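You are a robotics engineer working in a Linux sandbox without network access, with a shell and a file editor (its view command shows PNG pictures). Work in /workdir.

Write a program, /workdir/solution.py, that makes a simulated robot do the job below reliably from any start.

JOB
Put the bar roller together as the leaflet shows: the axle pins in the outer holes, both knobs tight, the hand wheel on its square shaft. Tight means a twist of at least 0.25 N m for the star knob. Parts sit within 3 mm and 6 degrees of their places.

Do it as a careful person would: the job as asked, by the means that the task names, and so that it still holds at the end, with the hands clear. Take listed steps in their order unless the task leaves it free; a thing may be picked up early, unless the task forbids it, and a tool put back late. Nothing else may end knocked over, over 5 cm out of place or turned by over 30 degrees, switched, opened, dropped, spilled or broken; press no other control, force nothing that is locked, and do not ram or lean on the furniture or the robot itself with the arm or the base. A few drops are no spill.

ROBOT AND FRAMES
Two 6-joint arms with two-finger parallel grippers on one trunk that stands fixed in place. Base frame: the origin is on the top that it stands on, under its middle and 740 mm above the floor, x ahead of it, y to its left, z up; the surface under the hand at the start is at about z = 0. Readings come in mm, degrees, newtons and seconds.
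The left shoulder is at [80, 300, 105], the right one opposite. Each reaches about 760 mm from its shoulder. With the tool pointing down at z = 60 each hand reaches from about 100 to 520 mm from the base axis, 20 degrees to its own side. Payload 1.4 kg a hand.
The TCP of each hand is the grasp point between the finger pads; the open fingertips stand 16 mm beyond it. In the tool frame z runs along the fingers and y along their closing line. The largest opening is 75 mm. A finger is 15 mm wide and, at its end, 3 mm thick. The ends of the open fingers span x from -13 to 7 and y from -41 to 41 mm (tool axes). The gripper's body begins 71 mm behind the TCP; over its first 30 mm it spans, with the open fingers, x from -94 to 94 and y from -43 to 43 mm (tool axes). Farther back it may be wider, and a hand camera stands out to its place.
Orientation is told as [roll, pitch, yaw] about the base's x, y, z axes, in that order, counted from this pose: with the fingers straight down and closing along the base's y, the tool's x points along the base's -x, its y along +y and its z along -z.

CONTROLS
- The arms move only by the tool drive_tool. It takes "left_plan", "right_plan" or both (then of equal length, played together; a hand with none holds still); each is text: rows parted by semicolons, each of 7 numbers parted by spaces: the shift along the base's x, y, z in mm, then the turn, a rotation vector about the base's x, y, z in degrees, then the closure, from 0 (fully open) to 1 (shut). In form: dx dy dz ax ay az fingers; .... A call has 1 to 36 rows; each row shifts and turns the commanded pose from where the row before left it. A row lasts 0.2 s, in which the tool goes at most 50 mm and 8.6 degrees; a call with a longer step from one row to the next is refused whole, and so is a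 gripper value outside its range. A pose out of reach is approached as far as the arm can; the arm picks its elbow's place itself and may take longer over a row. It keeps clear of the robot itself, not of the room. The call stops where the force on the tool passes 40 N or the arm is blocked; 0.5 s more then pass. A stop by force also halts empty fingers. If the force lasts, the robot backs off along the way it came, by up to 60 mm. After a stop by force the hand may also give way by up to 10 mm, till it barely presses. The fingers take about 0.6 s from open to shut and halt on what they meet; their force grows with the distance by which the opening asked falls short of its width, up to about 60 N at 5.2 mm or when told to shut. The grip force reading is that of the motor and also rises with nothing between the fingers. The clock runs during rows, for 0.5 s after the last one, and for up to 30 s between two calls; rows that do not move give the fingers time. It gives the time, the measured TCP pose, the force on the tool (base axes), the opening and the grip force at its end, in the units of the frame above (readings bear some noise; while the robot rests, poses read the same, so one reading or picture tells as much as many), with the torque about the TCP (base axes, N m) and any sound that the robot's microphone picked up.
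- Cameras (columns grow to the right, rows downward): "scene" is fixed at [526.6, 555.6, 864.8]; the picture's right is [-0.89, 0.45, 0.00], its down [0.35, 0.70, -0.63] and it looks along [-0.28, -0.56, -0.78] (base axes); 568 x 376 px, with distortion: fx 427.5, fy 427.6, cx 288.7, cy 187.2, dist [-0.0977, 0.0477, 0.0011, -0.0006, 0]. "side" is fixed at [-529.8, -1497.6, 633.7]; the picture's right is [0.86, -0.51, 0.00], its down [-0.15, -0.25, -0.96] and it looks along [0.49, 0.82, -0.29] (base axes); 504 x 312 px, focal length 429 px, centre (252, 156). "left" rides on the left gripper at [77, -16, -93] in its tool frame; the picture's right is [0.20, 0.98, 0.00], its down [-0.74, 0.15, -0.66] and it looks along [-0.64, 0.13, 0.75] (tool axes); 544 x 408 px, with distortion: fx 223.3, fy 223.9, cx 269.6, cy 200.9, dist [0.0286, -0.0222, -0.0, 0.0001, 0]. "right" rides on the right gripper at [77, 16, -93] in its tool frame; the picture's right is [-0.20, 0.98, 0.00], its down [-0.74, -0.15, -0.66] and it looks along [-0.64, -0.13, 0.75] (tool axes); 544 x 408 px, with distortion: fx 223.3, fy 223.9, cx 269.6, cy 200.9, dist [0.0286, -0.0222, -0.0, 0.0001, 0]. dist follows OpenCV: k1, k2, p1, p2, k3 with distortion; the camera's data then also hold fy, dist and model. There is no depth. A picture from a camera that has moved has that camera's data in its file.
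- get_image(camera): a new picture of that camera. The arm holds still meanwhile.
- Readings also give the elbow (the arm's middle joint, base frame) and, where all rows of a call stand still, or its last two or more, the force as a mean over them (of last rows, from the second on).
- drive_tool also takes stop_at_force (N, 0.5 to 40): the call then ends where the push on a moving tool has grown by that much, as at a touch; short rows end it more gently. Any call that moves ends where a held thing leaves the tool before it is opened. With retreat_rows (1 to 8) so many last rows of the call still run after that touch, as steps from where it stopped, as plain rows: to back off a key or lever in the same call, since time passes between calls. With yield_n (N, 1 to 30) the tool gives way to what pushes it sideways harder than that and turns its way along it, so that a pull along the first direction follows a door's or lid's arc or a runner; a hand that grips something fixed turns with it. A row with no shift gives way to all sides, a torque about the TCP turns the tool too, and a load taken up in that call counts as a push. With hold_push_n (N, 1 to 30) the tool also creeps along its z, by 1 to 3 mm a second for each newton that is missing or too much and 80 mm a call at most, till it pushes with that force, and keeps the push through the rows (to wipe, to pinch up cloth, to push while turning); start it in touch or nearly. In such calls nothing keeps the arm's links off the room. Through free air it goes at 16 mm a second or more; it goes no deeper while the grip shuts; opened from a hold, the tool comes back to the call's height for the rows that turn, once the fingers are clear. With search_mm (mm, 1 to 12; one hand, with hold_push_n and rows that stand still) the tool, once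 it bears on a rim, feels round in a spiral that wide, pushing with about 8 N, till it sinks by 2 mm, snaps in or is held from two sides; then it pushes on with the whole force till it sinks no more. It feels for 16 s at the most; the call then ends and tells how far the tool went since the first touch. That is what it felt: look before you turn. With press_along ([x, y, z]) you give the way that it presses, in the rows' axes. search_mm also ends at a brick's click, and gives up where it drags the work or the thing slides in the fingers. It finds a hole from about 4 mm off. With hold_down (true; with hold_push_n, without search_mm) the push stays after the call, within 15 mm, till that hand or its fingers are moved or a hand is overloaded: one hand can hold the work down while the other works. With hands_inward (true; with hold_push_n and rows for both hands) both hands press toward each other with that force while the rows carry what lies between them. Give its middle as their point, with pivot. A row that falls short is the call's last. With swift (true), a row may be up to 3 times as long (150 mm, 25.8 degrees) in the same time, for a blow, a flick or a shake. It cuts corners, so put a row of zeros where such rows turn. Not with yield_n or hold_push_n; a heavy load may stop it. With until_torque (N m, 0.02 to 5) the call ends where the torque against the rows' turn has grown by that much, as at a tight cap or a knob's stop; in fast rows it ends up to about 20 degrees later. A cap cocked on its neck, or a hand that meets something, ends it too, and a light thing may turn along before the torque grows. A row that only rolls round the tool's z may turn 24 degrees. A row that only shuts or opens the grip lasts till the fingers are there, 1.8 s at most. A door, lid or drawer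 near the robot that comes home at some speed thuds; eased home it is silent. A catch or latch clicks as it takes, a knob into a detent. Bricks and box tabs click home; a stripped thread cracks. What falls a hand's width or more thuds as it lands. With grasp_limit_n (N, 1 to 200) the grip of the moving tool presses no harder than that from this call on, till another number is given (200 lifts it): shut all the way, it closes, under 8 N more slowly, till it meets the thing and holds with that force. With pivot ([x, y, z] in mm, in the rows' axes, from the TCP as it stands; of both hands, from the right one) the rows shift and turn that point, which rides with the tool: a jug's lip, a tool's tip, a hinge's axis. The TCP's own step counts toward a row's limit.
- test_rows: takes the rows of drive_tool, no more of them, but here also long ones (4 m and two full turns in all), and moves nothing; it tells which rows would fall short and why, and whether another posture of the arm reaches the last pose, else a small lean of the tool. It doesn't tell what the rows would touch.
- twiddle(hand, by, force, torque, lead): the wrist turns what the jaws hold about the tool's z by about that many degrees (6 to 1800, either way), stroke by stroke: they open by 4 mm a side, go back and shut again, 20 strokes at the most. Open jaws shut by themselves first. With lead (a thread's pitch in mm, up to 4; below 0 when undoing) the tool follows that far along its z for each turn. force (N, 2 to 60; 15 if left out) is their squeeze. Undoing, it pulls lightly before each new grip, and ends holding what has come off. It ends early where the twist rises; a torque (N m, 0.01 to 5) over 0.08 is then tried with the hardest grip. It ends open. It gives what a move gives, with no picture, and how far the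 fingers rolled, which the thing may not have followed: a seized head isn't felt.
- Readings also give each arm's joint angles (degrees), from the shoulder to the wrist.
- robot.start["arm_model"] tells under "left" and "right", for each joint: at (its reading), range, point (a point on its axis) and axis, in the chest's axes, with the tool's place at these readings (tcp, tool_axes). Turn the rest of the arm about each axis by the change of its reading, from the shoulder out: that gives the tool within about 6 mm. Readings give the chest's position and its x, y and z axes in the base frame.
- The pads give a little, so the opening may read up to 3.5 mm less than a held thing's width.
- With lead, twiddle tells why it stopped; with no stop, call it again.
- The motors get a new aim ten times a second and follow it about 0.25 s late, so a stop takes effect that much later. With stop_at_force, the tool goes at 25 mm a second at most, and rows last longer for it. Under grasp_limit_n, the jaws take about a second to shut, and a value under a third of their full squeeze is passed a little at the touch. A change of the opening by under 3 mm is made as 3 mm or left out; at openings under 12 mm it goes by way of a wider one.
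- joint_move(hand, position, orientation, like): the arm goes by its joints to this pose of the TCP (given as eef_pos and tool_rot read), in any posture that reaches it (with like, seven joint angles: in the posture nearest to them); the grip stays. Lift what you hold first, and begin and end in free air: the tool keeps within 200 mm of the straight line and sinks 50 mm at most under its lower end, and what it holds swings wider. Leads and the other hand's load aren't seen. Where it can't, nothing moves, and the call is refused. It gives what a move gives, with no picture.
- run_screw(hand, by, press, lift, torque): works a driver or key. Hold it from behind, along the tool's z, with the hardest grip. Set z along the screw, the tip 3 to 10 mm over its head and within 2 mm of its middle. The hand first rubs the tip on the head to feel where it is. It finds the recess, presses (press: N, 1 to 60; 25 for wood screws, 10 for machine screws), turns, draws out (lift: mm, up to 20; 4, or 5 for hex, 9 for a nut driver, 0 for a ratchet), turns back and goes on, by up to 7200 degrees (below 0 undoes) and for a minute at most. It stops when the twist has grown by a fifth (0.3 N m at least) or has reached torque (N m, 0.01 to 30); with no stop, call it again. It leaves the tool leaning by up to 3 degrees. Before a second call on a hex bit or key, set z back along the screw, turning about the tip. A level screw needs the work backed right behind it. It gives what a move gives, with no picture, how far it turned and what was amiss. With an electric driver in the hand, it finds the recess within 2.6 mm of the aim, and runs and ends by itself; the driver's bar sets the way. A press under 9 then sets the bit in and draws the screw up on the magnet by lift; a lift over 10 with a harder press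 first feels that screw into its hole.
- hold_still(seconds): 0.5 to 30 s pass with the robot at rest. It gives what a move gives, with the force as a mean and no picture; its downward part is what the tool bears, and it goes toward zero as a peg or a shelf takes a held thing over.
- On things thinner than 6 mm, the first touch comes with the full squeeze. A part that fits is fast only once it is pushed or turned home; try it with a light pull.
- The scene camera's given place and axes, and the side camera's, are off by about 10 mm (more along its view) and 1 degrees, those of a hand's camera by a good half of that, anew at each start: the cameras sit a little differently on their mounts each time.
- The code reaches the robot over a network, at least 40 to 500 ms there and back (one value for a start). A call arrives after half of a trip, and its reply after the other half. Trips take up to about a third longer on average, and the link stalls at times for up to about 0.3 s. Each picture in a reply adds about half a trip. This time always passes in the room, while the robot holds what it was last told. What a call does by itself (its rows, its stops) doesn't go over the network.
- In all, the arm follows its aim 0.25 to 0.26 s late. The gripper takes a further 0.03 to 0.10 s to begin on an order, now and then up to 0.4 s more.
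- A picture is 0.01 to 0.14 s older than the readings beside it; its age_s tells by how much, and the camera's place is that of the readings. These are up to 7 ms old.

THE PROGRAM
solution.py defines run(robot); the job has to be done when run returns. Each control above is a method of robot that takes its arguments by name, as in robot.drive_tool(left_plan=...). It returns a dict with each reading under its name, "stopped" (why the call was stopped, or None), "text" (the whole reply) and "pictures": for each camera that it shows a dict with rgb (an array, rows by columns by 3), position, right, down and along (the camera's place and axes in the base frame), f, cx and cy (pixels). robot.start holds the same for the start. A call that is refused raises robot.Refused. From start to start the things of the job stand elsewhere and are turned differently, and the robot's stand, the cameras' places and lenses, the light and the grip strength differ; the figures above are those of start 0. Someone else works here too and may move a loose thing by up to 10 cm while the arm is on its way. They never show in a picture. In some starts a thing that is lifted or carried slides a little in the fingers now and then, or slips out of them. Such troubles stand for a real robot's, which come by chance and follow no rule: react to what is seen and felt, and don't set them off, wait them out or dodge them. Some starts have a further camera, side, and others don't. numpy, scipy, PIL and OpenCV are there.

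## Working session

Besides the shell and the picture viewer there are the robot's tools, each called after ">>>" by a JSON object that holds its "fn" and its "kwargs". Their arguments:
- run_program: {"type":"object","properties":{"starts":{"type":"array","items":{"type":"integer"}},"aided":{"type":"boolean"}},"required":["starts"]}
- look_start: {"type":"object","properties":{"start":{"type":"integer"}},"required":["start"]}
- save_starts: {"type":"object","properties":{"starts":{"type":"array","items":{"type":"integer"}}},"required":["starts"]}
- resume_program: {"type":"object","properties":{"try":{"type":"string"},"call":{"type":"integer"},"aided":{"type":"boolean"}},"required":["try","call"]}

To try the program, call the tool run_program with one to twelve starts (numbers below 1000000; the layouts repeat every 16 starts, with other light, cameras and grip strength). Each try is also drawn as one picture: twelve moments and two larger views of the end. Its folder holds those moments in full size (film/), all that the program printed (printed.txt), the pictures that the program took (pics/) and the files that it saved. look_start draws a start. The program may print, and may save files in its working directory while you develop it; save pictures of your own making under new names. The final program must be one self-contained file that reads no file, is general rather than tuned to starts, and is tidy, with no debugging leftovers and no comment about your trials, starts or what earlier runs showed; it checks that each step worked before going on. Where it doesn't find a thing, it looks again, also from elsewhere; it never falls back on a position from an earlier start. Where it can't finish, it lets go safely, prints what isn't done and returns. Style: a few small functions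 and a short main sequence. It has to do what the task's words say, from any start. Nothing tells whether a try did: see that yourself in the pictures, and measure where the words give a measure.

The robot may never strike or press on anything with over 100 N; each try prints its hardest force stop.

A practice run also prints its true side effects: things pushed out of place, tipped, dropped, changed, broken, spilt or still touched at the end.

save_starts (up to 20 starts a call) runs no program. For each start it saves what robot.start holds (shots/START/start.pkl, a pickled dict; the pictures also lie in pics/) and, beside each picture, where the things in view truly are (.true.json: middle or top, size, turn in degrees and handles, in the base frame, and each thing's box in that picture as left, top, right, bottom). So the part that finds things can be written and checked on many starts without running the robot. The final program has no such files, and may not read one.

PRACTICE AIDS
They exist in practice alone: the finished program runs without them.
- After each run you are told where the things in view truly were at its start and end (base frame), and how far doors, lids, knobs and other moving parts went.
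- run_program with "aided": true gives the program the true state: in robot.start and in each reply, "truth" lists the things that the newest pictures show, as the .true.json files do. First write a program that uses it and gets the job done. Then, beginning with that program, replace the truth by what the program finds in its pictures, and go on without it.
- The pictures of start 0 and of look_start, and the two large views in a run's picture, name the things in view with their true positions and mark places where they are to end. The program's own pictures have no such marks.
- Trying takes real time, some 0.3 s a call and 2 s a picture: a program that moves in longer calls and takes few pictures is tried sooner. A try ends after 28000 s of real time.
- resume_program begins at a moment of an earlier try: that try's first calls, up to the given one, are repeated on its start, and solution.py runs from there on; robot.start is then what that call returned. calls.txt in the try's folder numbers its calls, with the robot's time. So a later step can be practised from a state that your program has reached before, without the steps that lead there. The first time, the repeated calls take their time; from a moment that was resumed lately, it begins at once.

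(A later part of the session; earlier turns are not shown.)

```bash
cd /workdir && cat src/c_view.py src/d_belief.py src/e_arm.py
```

```text
# ---------------------------------------------------------------- pictures

class View:
    """One picture with its lens. Poses given to its methods are in the camera's frame.

    A blocker is a shape that may hide things, its pose, and the margin to leave round it.
    """

    def __init__(self, picture):
        self.arm = self.q = self.gripper = None
        self.rgb = np.asarray(picture["rgb"])
        self.size = np.array(self.rgb.shape[1::-1])
        self.focal = np.array([picture["f"], picture.get("fy", picture["f"])])
        self.middle = np.array([picture["cx"], picture["cy"]])
        self.dist = np.array(picture.get("dist", np.zeros(5)), float)
        self.told = shift(*picture["position"])
        axes = np.array([picture["right"], picture["down"], picture["along"]]).T
        self.told[:3, :3] = Rotation.from_matrix(axes).as_matrix()

    @cached_property
    def light(self):
        return cv2.GaussianBlur((self.rgb.astype(np.float32) / 255) ** 2.2, (0, 0), 0.6)

    @cached_property
    def grain(self):
        """Strength and doubled angle of the edge at each pixel, as a 2-vector."""
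        tone = np.log(cv2.GaussianBlur(self.light, (0, 0), 0.8) + 0.01)
        tone = 2.5 * tone - 1.5 * tone.mean(2, keepdims=True)
        gy, gx = np.gradient(tone, axis=(0, 1))
        doubled = np.dstack([(gx * gx - gy * gy).mean(2), (2 * gx * gy).mean(2)])
        return doubled / ((gx * gx + gy * gy).mean(2, keepdims=True) + 0.06 ** 2)

    @cached_property
    def tone(self):
        """Log brightness, and the log ratios of red and of blue to green."""
        r, g, b = np.moveaxis(np.log(cv2.GaussianBlur(self.rgb.astype(np.float32), (0, 0), 1) + 4), 2, 0)
        return np.dstack([(r + g + b) / 3, r - g, b - g])

    @cached_property
    def colours(self):
        """How much each pixel is of each colour, judged against the table's tone in this camera."""
        bright, red, blue = np.moveaxis(self.tone - self.arm.table_tone, 2, 0)
        over = lambda value, low, high: np.clip((value - low) / (high - low), 0, 1)
        grey = over(blue - red, 0.1, 0.2) * over(blue - red, 0.75, 0.55)
        dark = over(cv2.morphologyEx(bright, cv2.MORPH_BLACKHAT, np.ones((25, 25))), 0.3, 0.7)
        return np.float32([over(red + 0.4 * blue, 0.2, 0.4), over(-blue - red, 0.15, 0.35), over(blue - red, 0.5, 0.75),
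                          grey, over(red - blue, 0.05, 0.15) * over(red - blue, 0.55, 0.4), dark,
                          over(blue - red, 0.05, 0.13)])

    def shadow(self, blockers):
        """1 where the picture is free of the blockers, else 0."""
        free = np.ones(self.rgb.shape[:2], np.uint8)
        for shape, pose, _ in blockers:
            for corners, _, _ in shape.solids:
                spots = carry(pose, corners)
                if (spots[:, 2] > 5).sum() > 2:
                    cv2.fillConvexPoly(free, cv2.convexHull(self.pixels(spots[spots[:, 2] > 5]).astype(np.int32)), 0)
        return cv2.erode(free, np.ones((5, 5))).astype(np.float32)

    def pixels(self, points):
        k1, k2, p1, p2, k3 = self.dist
        x, y = np.moveaxis(points[..., :2] / np.maximum(points[..., 2:], 1), -1, 0)
        r2 = np.minimum(x * x + y * y, 3)
        gain = 1 + r2 * (k1 + r2 * (k2 + r2 * k3))
        return np.stack([x * gain + 2 * p1 * x * y + p2 * r2, y * gain + 2 * p2 * x * y + p1 * r2], -1) \
            * self.focal + self.middle

    def inside(self, pixels, border=4):
        return ((pixels > border) & (pixels < self.size - 1 - border)).all(-1)

    def samples(self, shape, pose, blockers):
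        """The shape's edge samples in sight: points, pixels, normals, and for holes which side is out."""
        points, tangents, kind = shape.outline(inv(pose)[:3, 3])
        spots = carry(pose, points)
        seen = self.inside(self.pixels(spots)) & (spots[:, 2] > 20)
        for other, place, grow in blockers:
            seen[seen] = ~other.hides(carry(inv(place), spots[seen]), inv(place)[:3, 3], grow)
        points, tangents, pixels = points[seen], tangents[seen], self.pixels(spots[seen])
        along = unit(self.pixels(carry(pose, points + 0.1 * tangents)) - pixels)
        normals = np.c_[along[:, 1], -along[:, 0]]
        outward = self.pixels(carry(pose, points + 0.1 * np.cross(tangents, Z))) - pixels
        return points, pixels, normals, np.sign((outward * normals).sum(1)) * (kind[seen] == HOLE)

    def steps(self, pixels, normals, outward, reach):
        """Offsets and strengths of the steps in colour met along each normal."""
        s = np.arange(-reach - 3, reach + 3.1, 0.5)
        profile = 0
        for k in (-1, 0, 1):
            grid = (pixels + k * normals[:, ::-1] * [1, -1])[:, None] + s[:, None] * normals[:, None]
            profile = profile + lookup(self.light, grid, cv2.BORDER_REPLICATE) / 3
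        slope = gaussian_filter1d(profile, 1.2, axis=1, order=1, mode="nearest")
        chroma = slope - slope.sum(2, keepdims=True) * profile / (profile.sum(2, keepdims=True) + 1e-4)
        step = np.where(outward[:, None], slope.mean(2) * outward[:, None],
                        np.hypot(slope.mean(2), 1.5 * norm(chroma, axis=2)))
        before, top, after = step[:, :-2], step[:, 1:-1], step[:, 2:]
        peak = (top > before) & (top >= after) & (np.abs(s[1:-1]) <= reach)
        offsets = s[1:-1] + 0.25 * (before - after) / np.minimum(before - 2 * top + after, -1e-9)
        contrast = top / (profile.mean(2)[:, 1:-1] + 0.004) ** 0.6
        return offsets, np.where(peak, np.clip((contrast - 0.008) / 0.03, 0, 1) + np.clip(contrast, 0, 0.3), 0)

    def rough(self, points, normals, pose, doubt):
        """Of the poses that the doubt allows, the one that lays most samples along edges."""
        points, (nx, ny) = points[::len(points) // 100 + 1], normals[::len(points) // 100 + 1].T
        doubled = np.c_[nx * nx - ny * ny, 2 * nx * ny]
        moves = slopes(lambda d: self.pixels(carry(pose @ pose_of(d), points)).ravel(), np.zeros(6))[1]
        metric, prior = moves.T @ moves / len(points), inv(doubt)
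        scatter = np.sqrt(np.trace(metric @ doubt))
        tries, scope = np.zeros((1, 6)), 2 * doubt
        for blur in (6, 4, 3, 2, 1.3):
            if blur > scatter:
                continue
            count = 1000 if len(tries) > 1 else int(np.clip(100 * scatter ** 2 / blur, 500, 8000))
            tries = np.r_[tries, tries[dice.integers(len(tries), size=count)]
                          + dice.normal(size=(count, 6)) @ np.linalg.cholesky(scope).T]
            turned = points @ Rotation.from_rotvec(tries[:, 3:]).as_matrix().transpose(0, 2, 1)
            grain = lookup(cv2.GaussianBlur(self.grain, (0, 0), blur) * np.hypot(1, blur / 1.5),
                           self.pixels(carry(pose, turned + tries[:, None, :3])))
            score = (grain * doubled).sum(2).mean(1) - 0.006 * ((tries @ prior) * tries).sum(1)
            tries, scope = tries[np.argsort(-score)[:25]], inv(prior + metric / (0.7 * blur) ** 2)
        return pose @ pose_of(tries[0])

    def fit(self, shape, expected, doubt, blockers=()):
        """Fits a shape's edges, given its expected pose and the covariance of that (own frame).

        Returns a Fit, or None if too little of the shape is in sight.
        """
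        prior, pose = inv(doubt), expected
        for reach, widths in ((0, ()), (5, (2.5, 1.8, 1.3, 1)), (3, (1.2, 0.8, 0.6, 0.6))):
            points, pixels, normals, outward = self.samples(shape, pose, blockers)
            if len(points) < 12:
                return None
            if not reach:
                pose = self.rough(points, normals, pose, doubt)
                continue
            offsets, strength = self.steps(pixels, normals, outward, reach)
            across = lambda p: ((self.pixels(carry(p, points)) - pixels) * normals).sum(1)
            jacobian = slopes(lambda d: across(pose @ pose_of(d)), np.zeros(6))[1]
            for width in np.repeat(widths, 2):
                miss = offsets - across(pose)[:, None]
                pull = strength * np.exp(-0.5 * (miss / width) ** 2)
                weight, miss = np.minimum(pull.max(1), 1), miss[np.arange(len(points)), pull.argmax(1)]
                information = jacobian.T @ (weight[:, None] * jacobian)
                gradient = jacobian.T @ (weight * miss) - prior @ step_of(inv(expected) @ pose)
                pose = pose @ pose_of(np.linalg.solve(information + prior, gradient))
        away = step_of(inv(expected) @ pose)
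        return Fit(pose, information, prior @ away, np.sqrt(away @ prior @ away), weight.mean(), len(points))


# A fitted pose, the picture's information on it and pull away from the expected pose, how many
# deviations lie between the two, the share of edge samples that agree, and their number.
Fit = namedtuple("Fit", "pose information pull surprise support count")


def lookup(image, pixels, border=cv2.BORDER_CONSTANT):
    return cv2.remap(image, np.clip(pixels, -99, 9999).astype(np.float32), None, cv2.INTER_LINEAR, borderMode=border)


# ---------------------------------------------------------------- what is known

FIT_ERROR = spread(0.12, 0.12, 0.12, 0.06, 0.06, 0.06)


class Belief:
    """The arms' errors and the things' poses as one Gaussian, in blocks of six numbers."""

    def __init__(self):
        self.mean, self.cov = np.zeros(0), np.zeros((0, 0))

    def block(self, doubt):
        self.mean, self.cov = np.r_[self.mean, np.zeros(6)], block_diag(self.cov, doubt)
        return slice(len(self.mean) - 6, len(self.mean))

    def fade(self, block, keep, doubt):
        """Keeps only a share of what is known of a block."""
        self.mean[block] *= keep
        self.cov[block] *= keep
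        self.cov[:, block] *= keep
        self.cov[block, block] += (1 - keep ** 2) * doubt

    def doubt(self, pose):
        """Covariance of a pose that is a function of the state, in its own frame."""
        back = inv(pose(self.mean))
        jacobian = slopes(lambda x: step_of(back @ pose(x)), self.mean)[1]
        return jacobian @ self.cov @ jacobian.T + FIT_ERROR

    def learn(self, pose, fit):
        """Takes in a fit of a pose that is a function of the state (iterated Kalman update)."""
        back, state = inv(fit.pose), self.mean
        for _ in range(2):
            miss, jacobian = slopes(lambda x: step_of(back @ pose(x)), state)
            doubt = jacobian @ self.cov @ jacobian.T + FIT_ERROR
            gain = self.cov @ jacobian.T @ inv(np.eye(6) + fit.information @ doubt)
            state = self.mean + gain @ (fit.pull - fit.information @ (miss + jacobian @ (self.mean - state)))
        cov = self.cov - gain @ fit.information @ jacobian @ self.cov
        self.mean, self.cov = state, (cov + cov.T) / 2


class Thing:
    """A thing whose pose is known relative to the table, to another thing or to a hand."""

    def __init__(self, belief, kind):
        self.belief, self.kind, self.shape = belief, kind, SHAPES.get(kind)
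        self.block, self.known = belief.block(np.zeros((6, 6))), False
        self.parent = self.pivot = self.offset = None

    def put(self, pose, doubt, parent=None, pivot=None):
        """Sets the pose anew; the doubt is in the parent's axes, about the pivot or the thing's origin."""
        self.pivot = shift(*(pose[:3, 3] if pivot is None else pivot))
        self.parent, self.offset, self.known = parent, inv(self.pivot) @ pose, True
        self.belief.fade(self.block, 0, doubt)

    def pose(self, state=None):
        state = self.belief.mean if state is None else state
        own = self.pivot @ pose_of(state[self.block]) @ self.offset
        return self.parent.pose(state) @ own if self.parent else own


# ---------------------------------------------------------------- arms

ZEROS = np.eye(6) * rad(1.5) ** 2
PLAY = np.diag(rad([0.12, 0.12, 0.12, 0.15, 0.15, 0.12]) ** 2)


class Arm:
    """One arm: its readings, its calibration and its moves."""

    def __init__(self, robot, belief, hand):
        self.robot, self.belief, self.hand = robot, belief, hand
        self.chain = Chain(robot.start, hand)
        self.error = belief.block(ZEROS)
        self.play = belief.block(PLAY)
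        self.mount_error = belief.block(spread(5, 5, 5, 0.4, 0.4, 0.4))
        self.reply, self.table_tone = robot.start, None
        self.q = self.aim = self.played = self.chain.joints(self.told())
        self.lead = np.outer([-1, 1], rad([0.2, 0.45, 0.5, 0.45, 0.45, 0.4]))
        self.closure, self.load, self.hold = 0.0, None, None
        self.mount = inv(self.told()) @ View(robot.start["pictures"][hand]).told

    def told(self):
        """The tool's pose as the robot last read it."""
        pose = shift(*self.reply[self.hand + "_eef_pos"])
        pose[:3, :3] = Rotation.from_euler("xyz", self.reply[self.hand + "_tool_rot"], degrees=True).as_matrix()
        return pose @ DOWN

    def pose(self, state=None, q=None):
        """The tool's true pose, now or at the joint readings q."""
        state = self.belief.mean if state is None else state
        return self.chain.tool((self.q if q is None else q) + state[self.error] + state[self.play])

    def lens(self, state=None):
        """The camera's true pose in the tool frame."""
        state = self.belief.mean if state is None else state
        return self.mount @ pose_of(state[self.mount_error])

    def note(self, q):
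        """Turns to another posture; the farther it is from the last, the less the old play counts."""
        self.belief.fade(self.play, np.exp(-norm(q - self.played) / rad(25)), PLAY)
        self.played = q

    @property
    def opening(self):
        return self.reply[self.hand + "_opening"]

    def joints(self, tool):
        """The joint readings at which the tool truly has this pose (or these poses)."""
        return self.chain.joints(tool) - self.belief.mean[self.error] - self.belief.mean[self.play]

    def take(self, reply):
        self.reply = reply
        self.q = self.chain.joints(self.told())
        self.note(self.q)

    def rows(self, path, speed):
        """Rows that carry the command through these joint angles, at so many mm a row."""
        poses = [self.chain.tool(self.aim)]
        for a, b in zip([self.aim, *path], path):
            fine = steps_along(self.chain.tool(np.linspace(a, b, 11)))
            count = 10 * max(norm(fine[:, :3], axis=1).max() / speed, norm(fine[:, 3:], axis=1).max() / 7.5)
            poses += list(self.chain.tool(np.linspace(a, b, int(count) + 2)[1:]))
        return steps_along(np.array(poses))

    def drive(self, path, speed=35, rest=0, **options):
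        """Sends the command through these joint angles. Returns why it was stopped, if it was."""
        rows = np.r_[self.rows(path, speed), np.zeros((rest, 6))]
        for first in range(0, len(rows), 36):
            plan = ";".join(" ".join(f"{v:.4f}" for v in (*row, self.closure)) for row in rows[first:first + 36])
            self.take(self.robot.drive_tool(**{self.hand + "_plan": plan}, **options))
            if self.reply["stopped"]:
                self.aim = self.q
                return self.reply["stopped"]
        self.aim = path[-1]
        return None

    def rebase(self):
        """In free air: makes sure that the robot's command is where this program takes it to be."""
        pose = self.chain.tool(self.aim)
        angles = Rotation.from_matrix((pose @ DOWN)[:3, :3]).as_euler("xyz", degrees=True)
        self.take(self.robot.joint_move(hand=self.hand, position=pose[:3, 3].tolist(), orientation=angles.tolist()))

    def grip(self, opening, **options):
        self.closure = float(np.clip(1 - opening / 75, 0, 1))
        self.drive([self.aim], **options)

    def glide(self, goal, speed=12, learn=True, **options):
        """Moves the tool along a straight line, leading each joint by its friction."""
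        before, here = self.q, self.pose()
        step = step_of(inv(here) @ goal)
        parts = np.linspace(0, 1, int(norm(step[:3]) / 15 + norm(step[3:]) / rad(12)) + 2)
        path = self.joints(np.array([here @ pose_of(part * step) for part in parts]))
        if not np.isfinite(path).all():
            raise Trouble("a pose is out of reach")
        moving, upward = np.abs(path[-1] - before) > rad(0.02), np.diff(path, axis=0) > 0
        aims = np.where(moving, path[1:] + np.where(upward, self.lead[1], self.lead[0]), self.aim)
        stopped = self.drive(list(np.clip(aims, self.chain.low + 0.005, self.chain.high - 0.005)), speed, **options)
        if learn and not stopped:
            side, joint = upward[-1].astype(int), np.arange(6)
            rate = np.clip(np.abs(path[-1] - before) / rad(1), 0.25, 0.5) * moving
            self.lead[side, joint] += rate * np.clip(self.aim - self.q - self.lead[side, joint], -0.01, 0.01)
        return stopped

    def settle(self, goal, point=(0, 0, 0), within=0.5):
        """Glides until a point of the tool is where the goal puts it; its height counts less."""
        for attempt in range(8):
            miss = carry(self.pose(), point) - carry(goal, point)
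            off = max(norm(miss[:2]), abs(miss[2]) / 4, 50 * norm(step_of(inv(goal) @ self.pose())[3:]))
            if off < within * (1 + attempt / 10):
                break
            self.glide(goal)

    def view(self, picture):
        view = View(picture)
        view.arm, view.q = self, self.chain.joints(view.told @ inv(self.mount))
        view.gripper = gripper_shape(round(self.opening))
        self.note(view.q)
        return view

    def look(self):
        self.belief.fade(self.error, 0.9999, ZEROS)
        return self.view(self.robot.get_image(camera=self.hand)["pictures"][self.hand])

    def learn_camera(self, views):
        """Learns the camera's place from the fingers in these pictures, and the table's colour."""
        fingers, tones = lambda x: inv(self.lens(x)), []
        for view in views:
            fit = view.fit(view.gripper, fingers(self.belief.mean), self.belief.doubt(fingers))
            if fit and fit.support > 0.55 and fit.surprise < 5:
                self.belief.learn(fingers, fit)
            pixels = view.pixels(carry(inv(view.told), GRID[48:170:4, 90:420:4]))
            column, row = pixels[view.inside(pixels) & (pixels[..., 1] < 140)].astype(int).T
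            tones.append(view.tone[row, column])
        self.table_tone = np.median(np.concatenate(tones), 0)
```

```bash
cd /workdir && cat src/f_find.py src/g_room.py src/h_plan.py
```

```text
# ---------------------------------------------------------------- finding things

CELL = 2.5
GRID = np.stack(np.meshgrid(np.arange(-40, 720, CELL), np.arange(-660, 560, CELL), 0, indexing="ij"),
                -1)[:, :, 0].astype(np.float32)
ON_TABLE = spread(5, 5, 0.1, 0.1, 0.1, 5)
ON_SIDE = turn(1, np.pi / 2)

# For each kind, the ways it may rest: the pose, the yaws to try, and the slices (height, colour)
# by which it is recognised.
RESTS = {
    "base": [(np.eye(4), range(0, 360, 5), [(24, BLUE)])],
    "leaflet": [(np.eye(4), range(-45, 46, 3), [(4, WHITE), (44, YELLOW)])],
    "block": [(np.eye(4), range(0, 360, 5), [(18, WOOD)])],
    "cover": [(np.eye(4), range(0, 360, 4), [(7, GREY)])],
    "wheel": [(np.eye(4), range(0, 90, 5), [(20, YELLOW)])],
    "knob": [(np.eye(4), range(0, 72, 12), [(18, RED)])],
    "idle roller": [(np.eye(4), [0], [(27, GREY)]), (shift(-15, 0, 22) @ ON_SIDE, range(0, 180, 12), [(22, GREY)])],
    "drive roller": [(np.eye(4), [0], [(27, YELLOW), (70, GREY)]),
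                     (shift(-30, 0, 22) @ ON_SIDE, range(0, 360, 8), [(22, YELLOW), (22, GREY)])],
    "pin": [(shift(-34, 0, 6) @ ON_SIDE, range(0, 180, 6), [(6, GREY)])],
}


def overhead(sights, z, colour):
    """A map of the level z: how much of that colour the pictures see at each place, and how well."""
    total = weight = 0
    for view, back, free in sights:
        spots = (GRID + np.float32([0, 0, z])) @ back[:3, :3].T + back[:3, 3]
        pixels, reach = view.pixels(spots), np.sqrt((spots * spots).sum(2))
        steep = np.clip((-back[:3, 2] @ back[:3, 3] - z) / reach - 0.3, 0, 1)
        seen = lookup(free, pixels) * steep * (300 / reach) ** 2 * (spots[..., 2] > 0.5 * reach)
        total, weight = total + seen * lookup(view.colours[colour], pixels), weight + seen
    return total / (weight + 0.02)


def stencil(shape, rest, z, colour):
    """Weights that sum a map to 1 where it shows the shape's slice, and to 0 where it is even."""
    size = int((np.abs(carry(rest, shape.skin)[:, :2]).max() * 1.15 + 15) / CELL)
    span = np.arange(-size, size + 1) * CELL
    points = carry(inv(rest), np.stack(np.meshgrid(span, span, z, indexing="ij"), -1)[:, :, 0])
    inner = shape.holds(points, 0.5, colour)
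    outer = shape.holds(points, 12, colour) & ~shape.holds(points, 3)
    if colour == DARK:
        outer = inner = np.zeros_like(inner)
        for r, _, at in shape.holes:
            gap = norm(points[..., :2] - at, axis=2) - r
            inner, outer = inner | (gap < -1), outer | (np.abs(gap - 6) < 3)
    return np.float32(inner / inner.sum() - outer / outer.sum())


def candidates(kind, sights, count):
    """The best few poses of a thing by its colours, best first, each with its score."""
    shape, found = SHAPES[kind], []
    for rest, yaws, slices in RESTS[kind]:
        if shape.holes and lean_of(rest) < 1:
            slices = slices + [(shape.holes[0][1], DARK)]
        pairs = [(overhead(sights, z, colour), stencil(shape, rest, z, colour)) for z, colour in slices]
        size = len(pairs[0][1])
        for yaw in yaws:
            spin = cv2.getRotationMatrix2D((size // 2, size // 2), yaw, 1)
            score = np.mean([cv2.filter2D(level, -1, cv2.warpAffine(weights, spin, (size, size)))
                             for level, weights in pairs], 0)
            for _ in range(count):
                _, best, _, (j, i) = cv2.minMaxLoc(score)
                found.append((best, shift(*GRID[i, j]) @ turn(2, rad(yaw)) @ rest))
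                cv2.circle(score, (j, i), 12, 0, -1)
    kept = []
    for score, pose in sorted(found, key=lambda f: -f[0]):
        if all(norm(step_of(inv(other) @ pose) * [1, 1, 1, 20, 20, 20]) > 30 for _, other in kept):
            kept.append((score, pose))
    return kept[:count]


class Bench:
    """The two arms and the things before them."""

    def __init__(self, robot):
        self.belief = Belief()
        self.arms = [Arm(robot, self.belief, hand) for hand in ("left", "right")]
        self.things = [Thing(self.belief, kind) for kind in (
            "base", "leaflet", "wheel", "cover", "block", "drive roller", "knob", "knob",
            "idle roller", "idle roller", "pin", "pin")]
        self.base = self.things[0]

    def all(self, kind):
        return [thing for thing in self.things if thing.kind == kind]

    def sight(self, view, thing, state=None):
        """A thing's pose in the frame of a picture's camera; with no thing, the table's."""
        back = inv(view.arm.pose(state, view.q) @ view.arm.lens(state))
        return back @ thing.pose(state) if thing else back

    def blockers(self, view, but):
        return [(view.gripper, inv(view.arm.lens()), 2)] + [
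            (thing.shape, self.sight(view, thing), 0.5) for thing in self.things if thing.known and thing is not but]

    def fit(self, view, thing):
        view.arm.note(view.q)
        doubt = self.belief.doubt(lambda x: self.sight(view, thing, x))
        return view.fit(thing.shape, self.sight(view, thing), doubt, self.blockers(view, thing))

    def measure(self, view, thing):
        """Refines a thing's pose from a picture; tells whether the picture shows it there."""
        fit = self.fit(view, thing)
        seen = fit is not None and fit.support > 0.42 + 0.03 * max(fit.surprise - 3, 0)
        if seen:
            self.belief.learn(lambda x: self.sight(view, thing, x), fit)
        return seen

    def best_views(self, thing, views):
        """The pictures that show much of a thing, the best first."""
        worth = []
        for view in views:
            pose = self.sight(view, thing)
            share = len(view.samples(thing.shape, pose, self.blockers(view, thing))[0]) / len(thing.shape.edges)
            worth.append(share / norm(pose[:3, 3]) if share > 0.15 else 0)
        return [views[k] for k in np.argsort(worth)[::-1] if worth[k]]

    def find(self, thing, views, doubt=ON_TABLE):
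        """Searches the pictures for a thing on the table; tells whether it was found."""
        thing.known, ranking = False, []
        sights = [(v, np.float32(self.sight(v, None)), v.shadow(self.blockers(v, thing))) for v in views]
        for score, pose in candidates(thing.kind, sights, 5):
            thing.put(pose, doubt)
            fits = [self.fit(view, thing) for view in self.best_views(thing, views)[:3]]
            ranking.append((score, np.mean([fit.support if fit else 0 for fit in fits] or [0]), pose))
        score, support, pose = max(ranking, key=lambda r: r[0] + r[1])
        thing.put(pose, doubt)
        thing.known = sum(self.measure(view, thing) for view in self.best_views(thing, views)[:12]) > 0
        return thing.known


# ---------------------------------------------------------------- keeping clear

CORNER, EXTENT, TILE = np.array([-160, -680]), np.array([900, 1200]), 1.5
STAND = Shape().bar(52, 0, 110, GREY).bar(30, 0, 700, GREY, (-10, 0))
STAND.bar(35, 0, 75, GREY, (60, 300)).bar(35, 0, 75, GREY, (60, -300))
UPPER_ARM = Shape().box(-30, 30, -40, 40, -36, 264, GREY)
WRIST = np.array([(0, 0, -45), (0, 0, 0), (45, 0, 0), (35, 0, 45), (0, 0, 74)])
LINK = np.outer(np.arange(0, 260, 42), Z)


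def heights(solids, grow):
    """A map of the highest point over each tile, of the table and these solids grown by so much."""
    top = np.full((EXTENT / TILE).astype(int), np.float32(grow))
    top[[0, -1]] = top[:, [0, -1]] = 9999
    for pose, corners, planes in solids:
        corners, planes = carry(pose, corners)[:, :2] - CORNER, planes @ inv(pose)
        low, high = (np.clip(edge / TILE, 0, top.shape).astype(int)
                     for edge in (corners.min(0) - grow, corners.max(0) + grow + TILE))
        x, y = (CORNER[k] + TILE * (np.arange(low[k], high[k]) + 0.5) for k in (0, 1))
        ceiling, floor = np.inf, -np.inf
        for a, b, c, d in planes:
            z = (grow - d - a * x[:, None] - b * y) / (max(c, 1e-4) if c > -1e-4 else c)
            ceiling, floor = (np.minimum(ceiling, z), floor) if c > -1e-4 else (ceiling, np.maximum(floor, z))
        patch = top[low[0]:high[0], low[1]:high[1]]
        np.maximum(patch, np.where(ceiling > floor, ceiling, 0), out=patch)
    return top


def limbs(arm, q):
    """Middles of the balls, 40 mm in radius, that hold the upper arm, the forearm with the wrist, and the hand."""
    upper, fore, wrist, tool = arm.chain.links(q + arm.belief.mean[arm.error])
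    hand = carry(tool, [(x, y, -85) for x in (-75, -20, 35, 85) for y in (-35, 35)] + [(0, 0, -20)])
    return carry(upper, LINK), np.concatenate([carry(fore, LINK), carry(wrist, WRIST)], -2), hand


class Room:
    """What one arm has to keep clear of, as things stand now."""

    def __init__(self, bench, arm, without=None, parked=True):
        self.arm, self.maps = arm, {}
        other = next(a for a in bench.arms if a is not arm)
        self.other = KDTree(np.concatenate(limbs(other, PARK if parked else other.q)))
        things = [(t.shape, t.pose()) for t in bench.things if t.known and t not in (without, arm.load)]
        self.solids = [(pose, corners, planes) for shape, pose in [(STAND, np.eye(4)), *things]
                       for corners, planes, _ in shape.solids]

    def above(self, points, grow):
        """Whether each set of points keeps this far from the things."""
        if grow not in self.maps:
            self.maps[grow] = heights(self.solids, grow)
        tiles = np.clip((points[..., :2] - CORNER) / TILE, 0, np.array(self.maps[grow].shape) - 1).astype(int)
        return (points[..., 2] > self.maps[grow][tiles[..., 0], tiles[..., 1]]).all(-1)

    def free(self, q, opening, near, far, load=np.zeros((0, 3))):
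        """For each posture, whether the fingers and the load keep near mm clear, and the rest far mm."""
        good = self.arm.chain.margin(q) > 3
        q, tool = q[good], self.arm.pose(q=q[good])
        skin = gripper_shape(round(opening)).skin
        tips, body = np.r_[skin[skin[:, 2] > -30], load], np.r_[skin[skin[:, 2] <= -30], CAMERA.skin][::2]
        (_, fore, hand), own = limbs(self.arm, q), inv(self.arm.chain.links(q)[0]) @ self.arm.chain.tool(q)
        good[good] = (self.above(carry(tool, tips), near) & self.above(carry(tool, body), far) & self.above(fore, 48)
                      & (self.other.query(np.concatenate([fore, hand], 1))[0].min(1, initial=999) > 105)
                      & ~UPPER_ARM.holds(carry(own, np.r_[body, load]), min(far, 12)).any(1))
        return good

    def route(self, goal):
        """Postures through which the arm reaches the goal well clear of everything."""
        arm, rise = self.arm, rad([0, -1, 0, 0.3, 0, 0])
        load = carry(inv(arm.pose()) @ arm.load.pose(), arm.load.shape.skin) if arm.load else np.zeros((0, 3))
        raised = lambda q, by: np.minimum(q + by * rise, arm.chain.high - rad(4))
        folded = lambda q: np.r_[q[0], PARK[1:5], q[5]]
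        routes = [[raised(arm.q, a), raised(goal, b), goal] for a, b in sorted(product((0, 6, 14, 26), repeat=2), key=sum)]
        routes += [[raised(arm.q, a), folded(arm.q), folded(goal), raised(goal, a), goal] for a in (0, 14)]
        for near, far in ((16, 26), (7, 12), (2.5, 7)):
            for route in routes:
                path = np.concatenate([np.linspace(a, b, int(np.degrees(norm(b - a)) / 1.5) + 2)
                                       for a, b in zip([arm.q, *route], route)])
                tool = arm.pose(q=path)[:, :3, 3]
                ends = np.minimum(norm(tool - tool[0], axis=1), norm(tool - tool[-1], axis=1)) < 25
                if self.free(path[~ends], arm.opening, near, far, load).all() \
                        and (near < 5 or self.free(path[ends], arm.opening, 2.5, 7, load).all()):
                    return route
        raise Trouble("no clear way for the arm")


PARK = rad([0, -30, 110, 80, 90, 0])


def travel(bench, arm, goal):
    """Takes an arm through free air to a posture."""
    route = Room(bench, arm, parked=False).route(goal)
    route = [b for a, b in zip([arm.q, *route], route) if norm(b - a) > 1e-6]
    if route and arm.drive(route, rest=1):
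        raise Trouble("the arm met something on its way")



# ---------------------------------------------------------------- choosing a grasp

# How high on the base a part belongs, how far above that it first meets anything, the turns it may have
# there, and how it is held: the grasp point, the width, and the turns of the fingers about the part's z.
Job = namedtuple("Job", "height stroke turns point width holds")
ROUND = range(0, 360, 15)
JOBS = {
    "pin": Job(12, 16, ROUND, (0, 0, 56), 12, ROUND),
    "idle roller": Job(28, 52, ROUND, (0, 0, 19.5), 44, ROUND),
    "drive roller": Job(13, 15, ROUND, (0, 0, 68), 15, ROUND),
    "cover": Job(60, 54, [0], (15, 0, 27), 41, (0, 180)),
    "knob": Job(68, 7.6, ROUND, (0, 0, 20), 35, range(18, 360, 36)),
    "wheel": Job(94, 20, range(0, 360, 90), (0, 0, 29), 29, range(45, 360, 90)),
}
Plan = namedtuple("Plan", "cost part arm grasp seat stroke")
SPARE, RELEASE, SWEEP = 16, 9, 120


def strain(room, tools, rise, opening):
    """How awkward each tool pose is, to come down to from so much higher; inf where it cannot be."""
    arm = room.arm
    q, high = arm.joints(tools), arm.joints(shift(z=rise) @ tools)
    good = room.free(q, opening, 2.5, 7)
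    good[good] = room.free(high[good], opening, 7, 12)
    q, high, cost = q[good], high[good], np.full(len(tools), np.inf)
    lever = norm((carry(arm.chain.links(q)[2], WRIST[-1:])[:, 0] - tools[good, :3, 3])[:, :2], axis=1)
    margin = np.minimum(arm.chain.margin(q), arm.chain.margin(high))
    cost[good] = (lever / 80 + np.clip(1 - margin / 10, 0, 1) + np.abs(q[:, 5]) / 5 + np.abs(q[:, 1]) / 3
                  + ~room.free(q, opening, 2.5, 12) + 0.5 * ~room.free(q, opening, 2.5, 26))
    return cost


def rise_over(part, pose, tool):
    """How far the tool has to rise for the fingers to be well above a part."""
    return max(carry(pose, part.shape.skin)[:, 2].max() + 28 - tool[2, 3], 35)


def leg(rooms, part, pose, seats, stroke):
    """The best way to take a part from a pose to one of the seats; its cost is inf if there is none.

    rooms holds, for each arm, its room with the part and without it.
    """
    job, best = JOBS[part.kind], Plan(np.inf, *[None] * 5)
    point = shift(*(job.point + max(18 - carry(pose, job.point)[2], 0) * pose[2, :3]))
    for (full, empty), tilt in product(rooms, range(-40, 46, 5) if lean_of(pose) < 20 else range(-105, 106, 5)):
        grasps = point @ turn(2, rad(job.holds)) @ turn(1, -rad(tilt)) @ DOWN
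        picks = strain(full, pose @ grasps, rise_over(part, pose, pose @ grasps[0]), job.width + SPARE)
        rise = max(stroke + 15, rise_over(part, seats[0], seats[0] @ grasps[0]))
        for k in np.argsort(picks)[:1 if len(seats) > 4 else 4]:
            if picks[k] < best.cost:
                costs = strain(empty, seats @ grasps[k], rise, job.width + RELEASE)
                if part.kind == "knob" and stroke:
                    costs = np.mean([np.roll(costs, n) for n in range(SWEEP // ROUND.step + 1)], 0)
                costs = picks[k] + 1.5 * costs
                if costs.min() < best.cost:
                    best = Plan(costs.min(), part, full.arm, grasps[k], seats[costs.argmin()], stroke)
    return best


def free_spots(bench, room, part):
    """Poses in which a part could rest on the table, upright or as it lies, the nearest first."""
    job, pose = JOBS[part.kind], part.pose()
    places = [shift(x, bench.base.pose()[1, 3] + y) for x in range(160, 460, 40) for y in range(-300, 301, 40)]
    places.sort(key=lambda place: norm((place - pose)[:2, 3]))
    rests = turn(2, rad(range(0, 360, 30 if len(job.turns) == 1 else 360))) @ shift(-job.point[0])
    if lean_of(pose) > 20:
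        rests = np.r_[rests, turn(2, rad(range(0, 360, 60))) @ RESTS[part.kind][-1][0]]
    spots = (np.array(places)[:, None] @ rests).reshape(-1, 4, 4)
    return spots[room.above(carry(spots, part.shape.skin) + 27 * Z, 26)]


def choose(bench, parts, seats):
    """Plans to take one of the parts to one of the seats or, failing that, to a spot from which it can be."""
    rooms = {part: [(Room(bench, arm), Room(bench, arm, part)) for arm in bench.arms] for part in parts}
    stroke = JOBS[parts[0].kind].stroke
    best = min((leg(rooms[part], part, part.pose(), seats, stroke) for part in parts), key=lambda plan: plan.cost)
    if best.part:
        return best
    for part in parts:
        empties = [(empty, empty) for _, empty in rooms[part]]
        for spot in free_spots(bench, empties[0][0], part)[:60]:
            first = leg(rooms[part], part, part.pose(), spot @ turn(2, rad(JOBS[part.kind].turns)), 0)
            if first.part and leg(empties, part, first.seat, seats, stroke).part:
                return first
    raise Trouble(f"the {parts[0].kind} cannot be reached")
```

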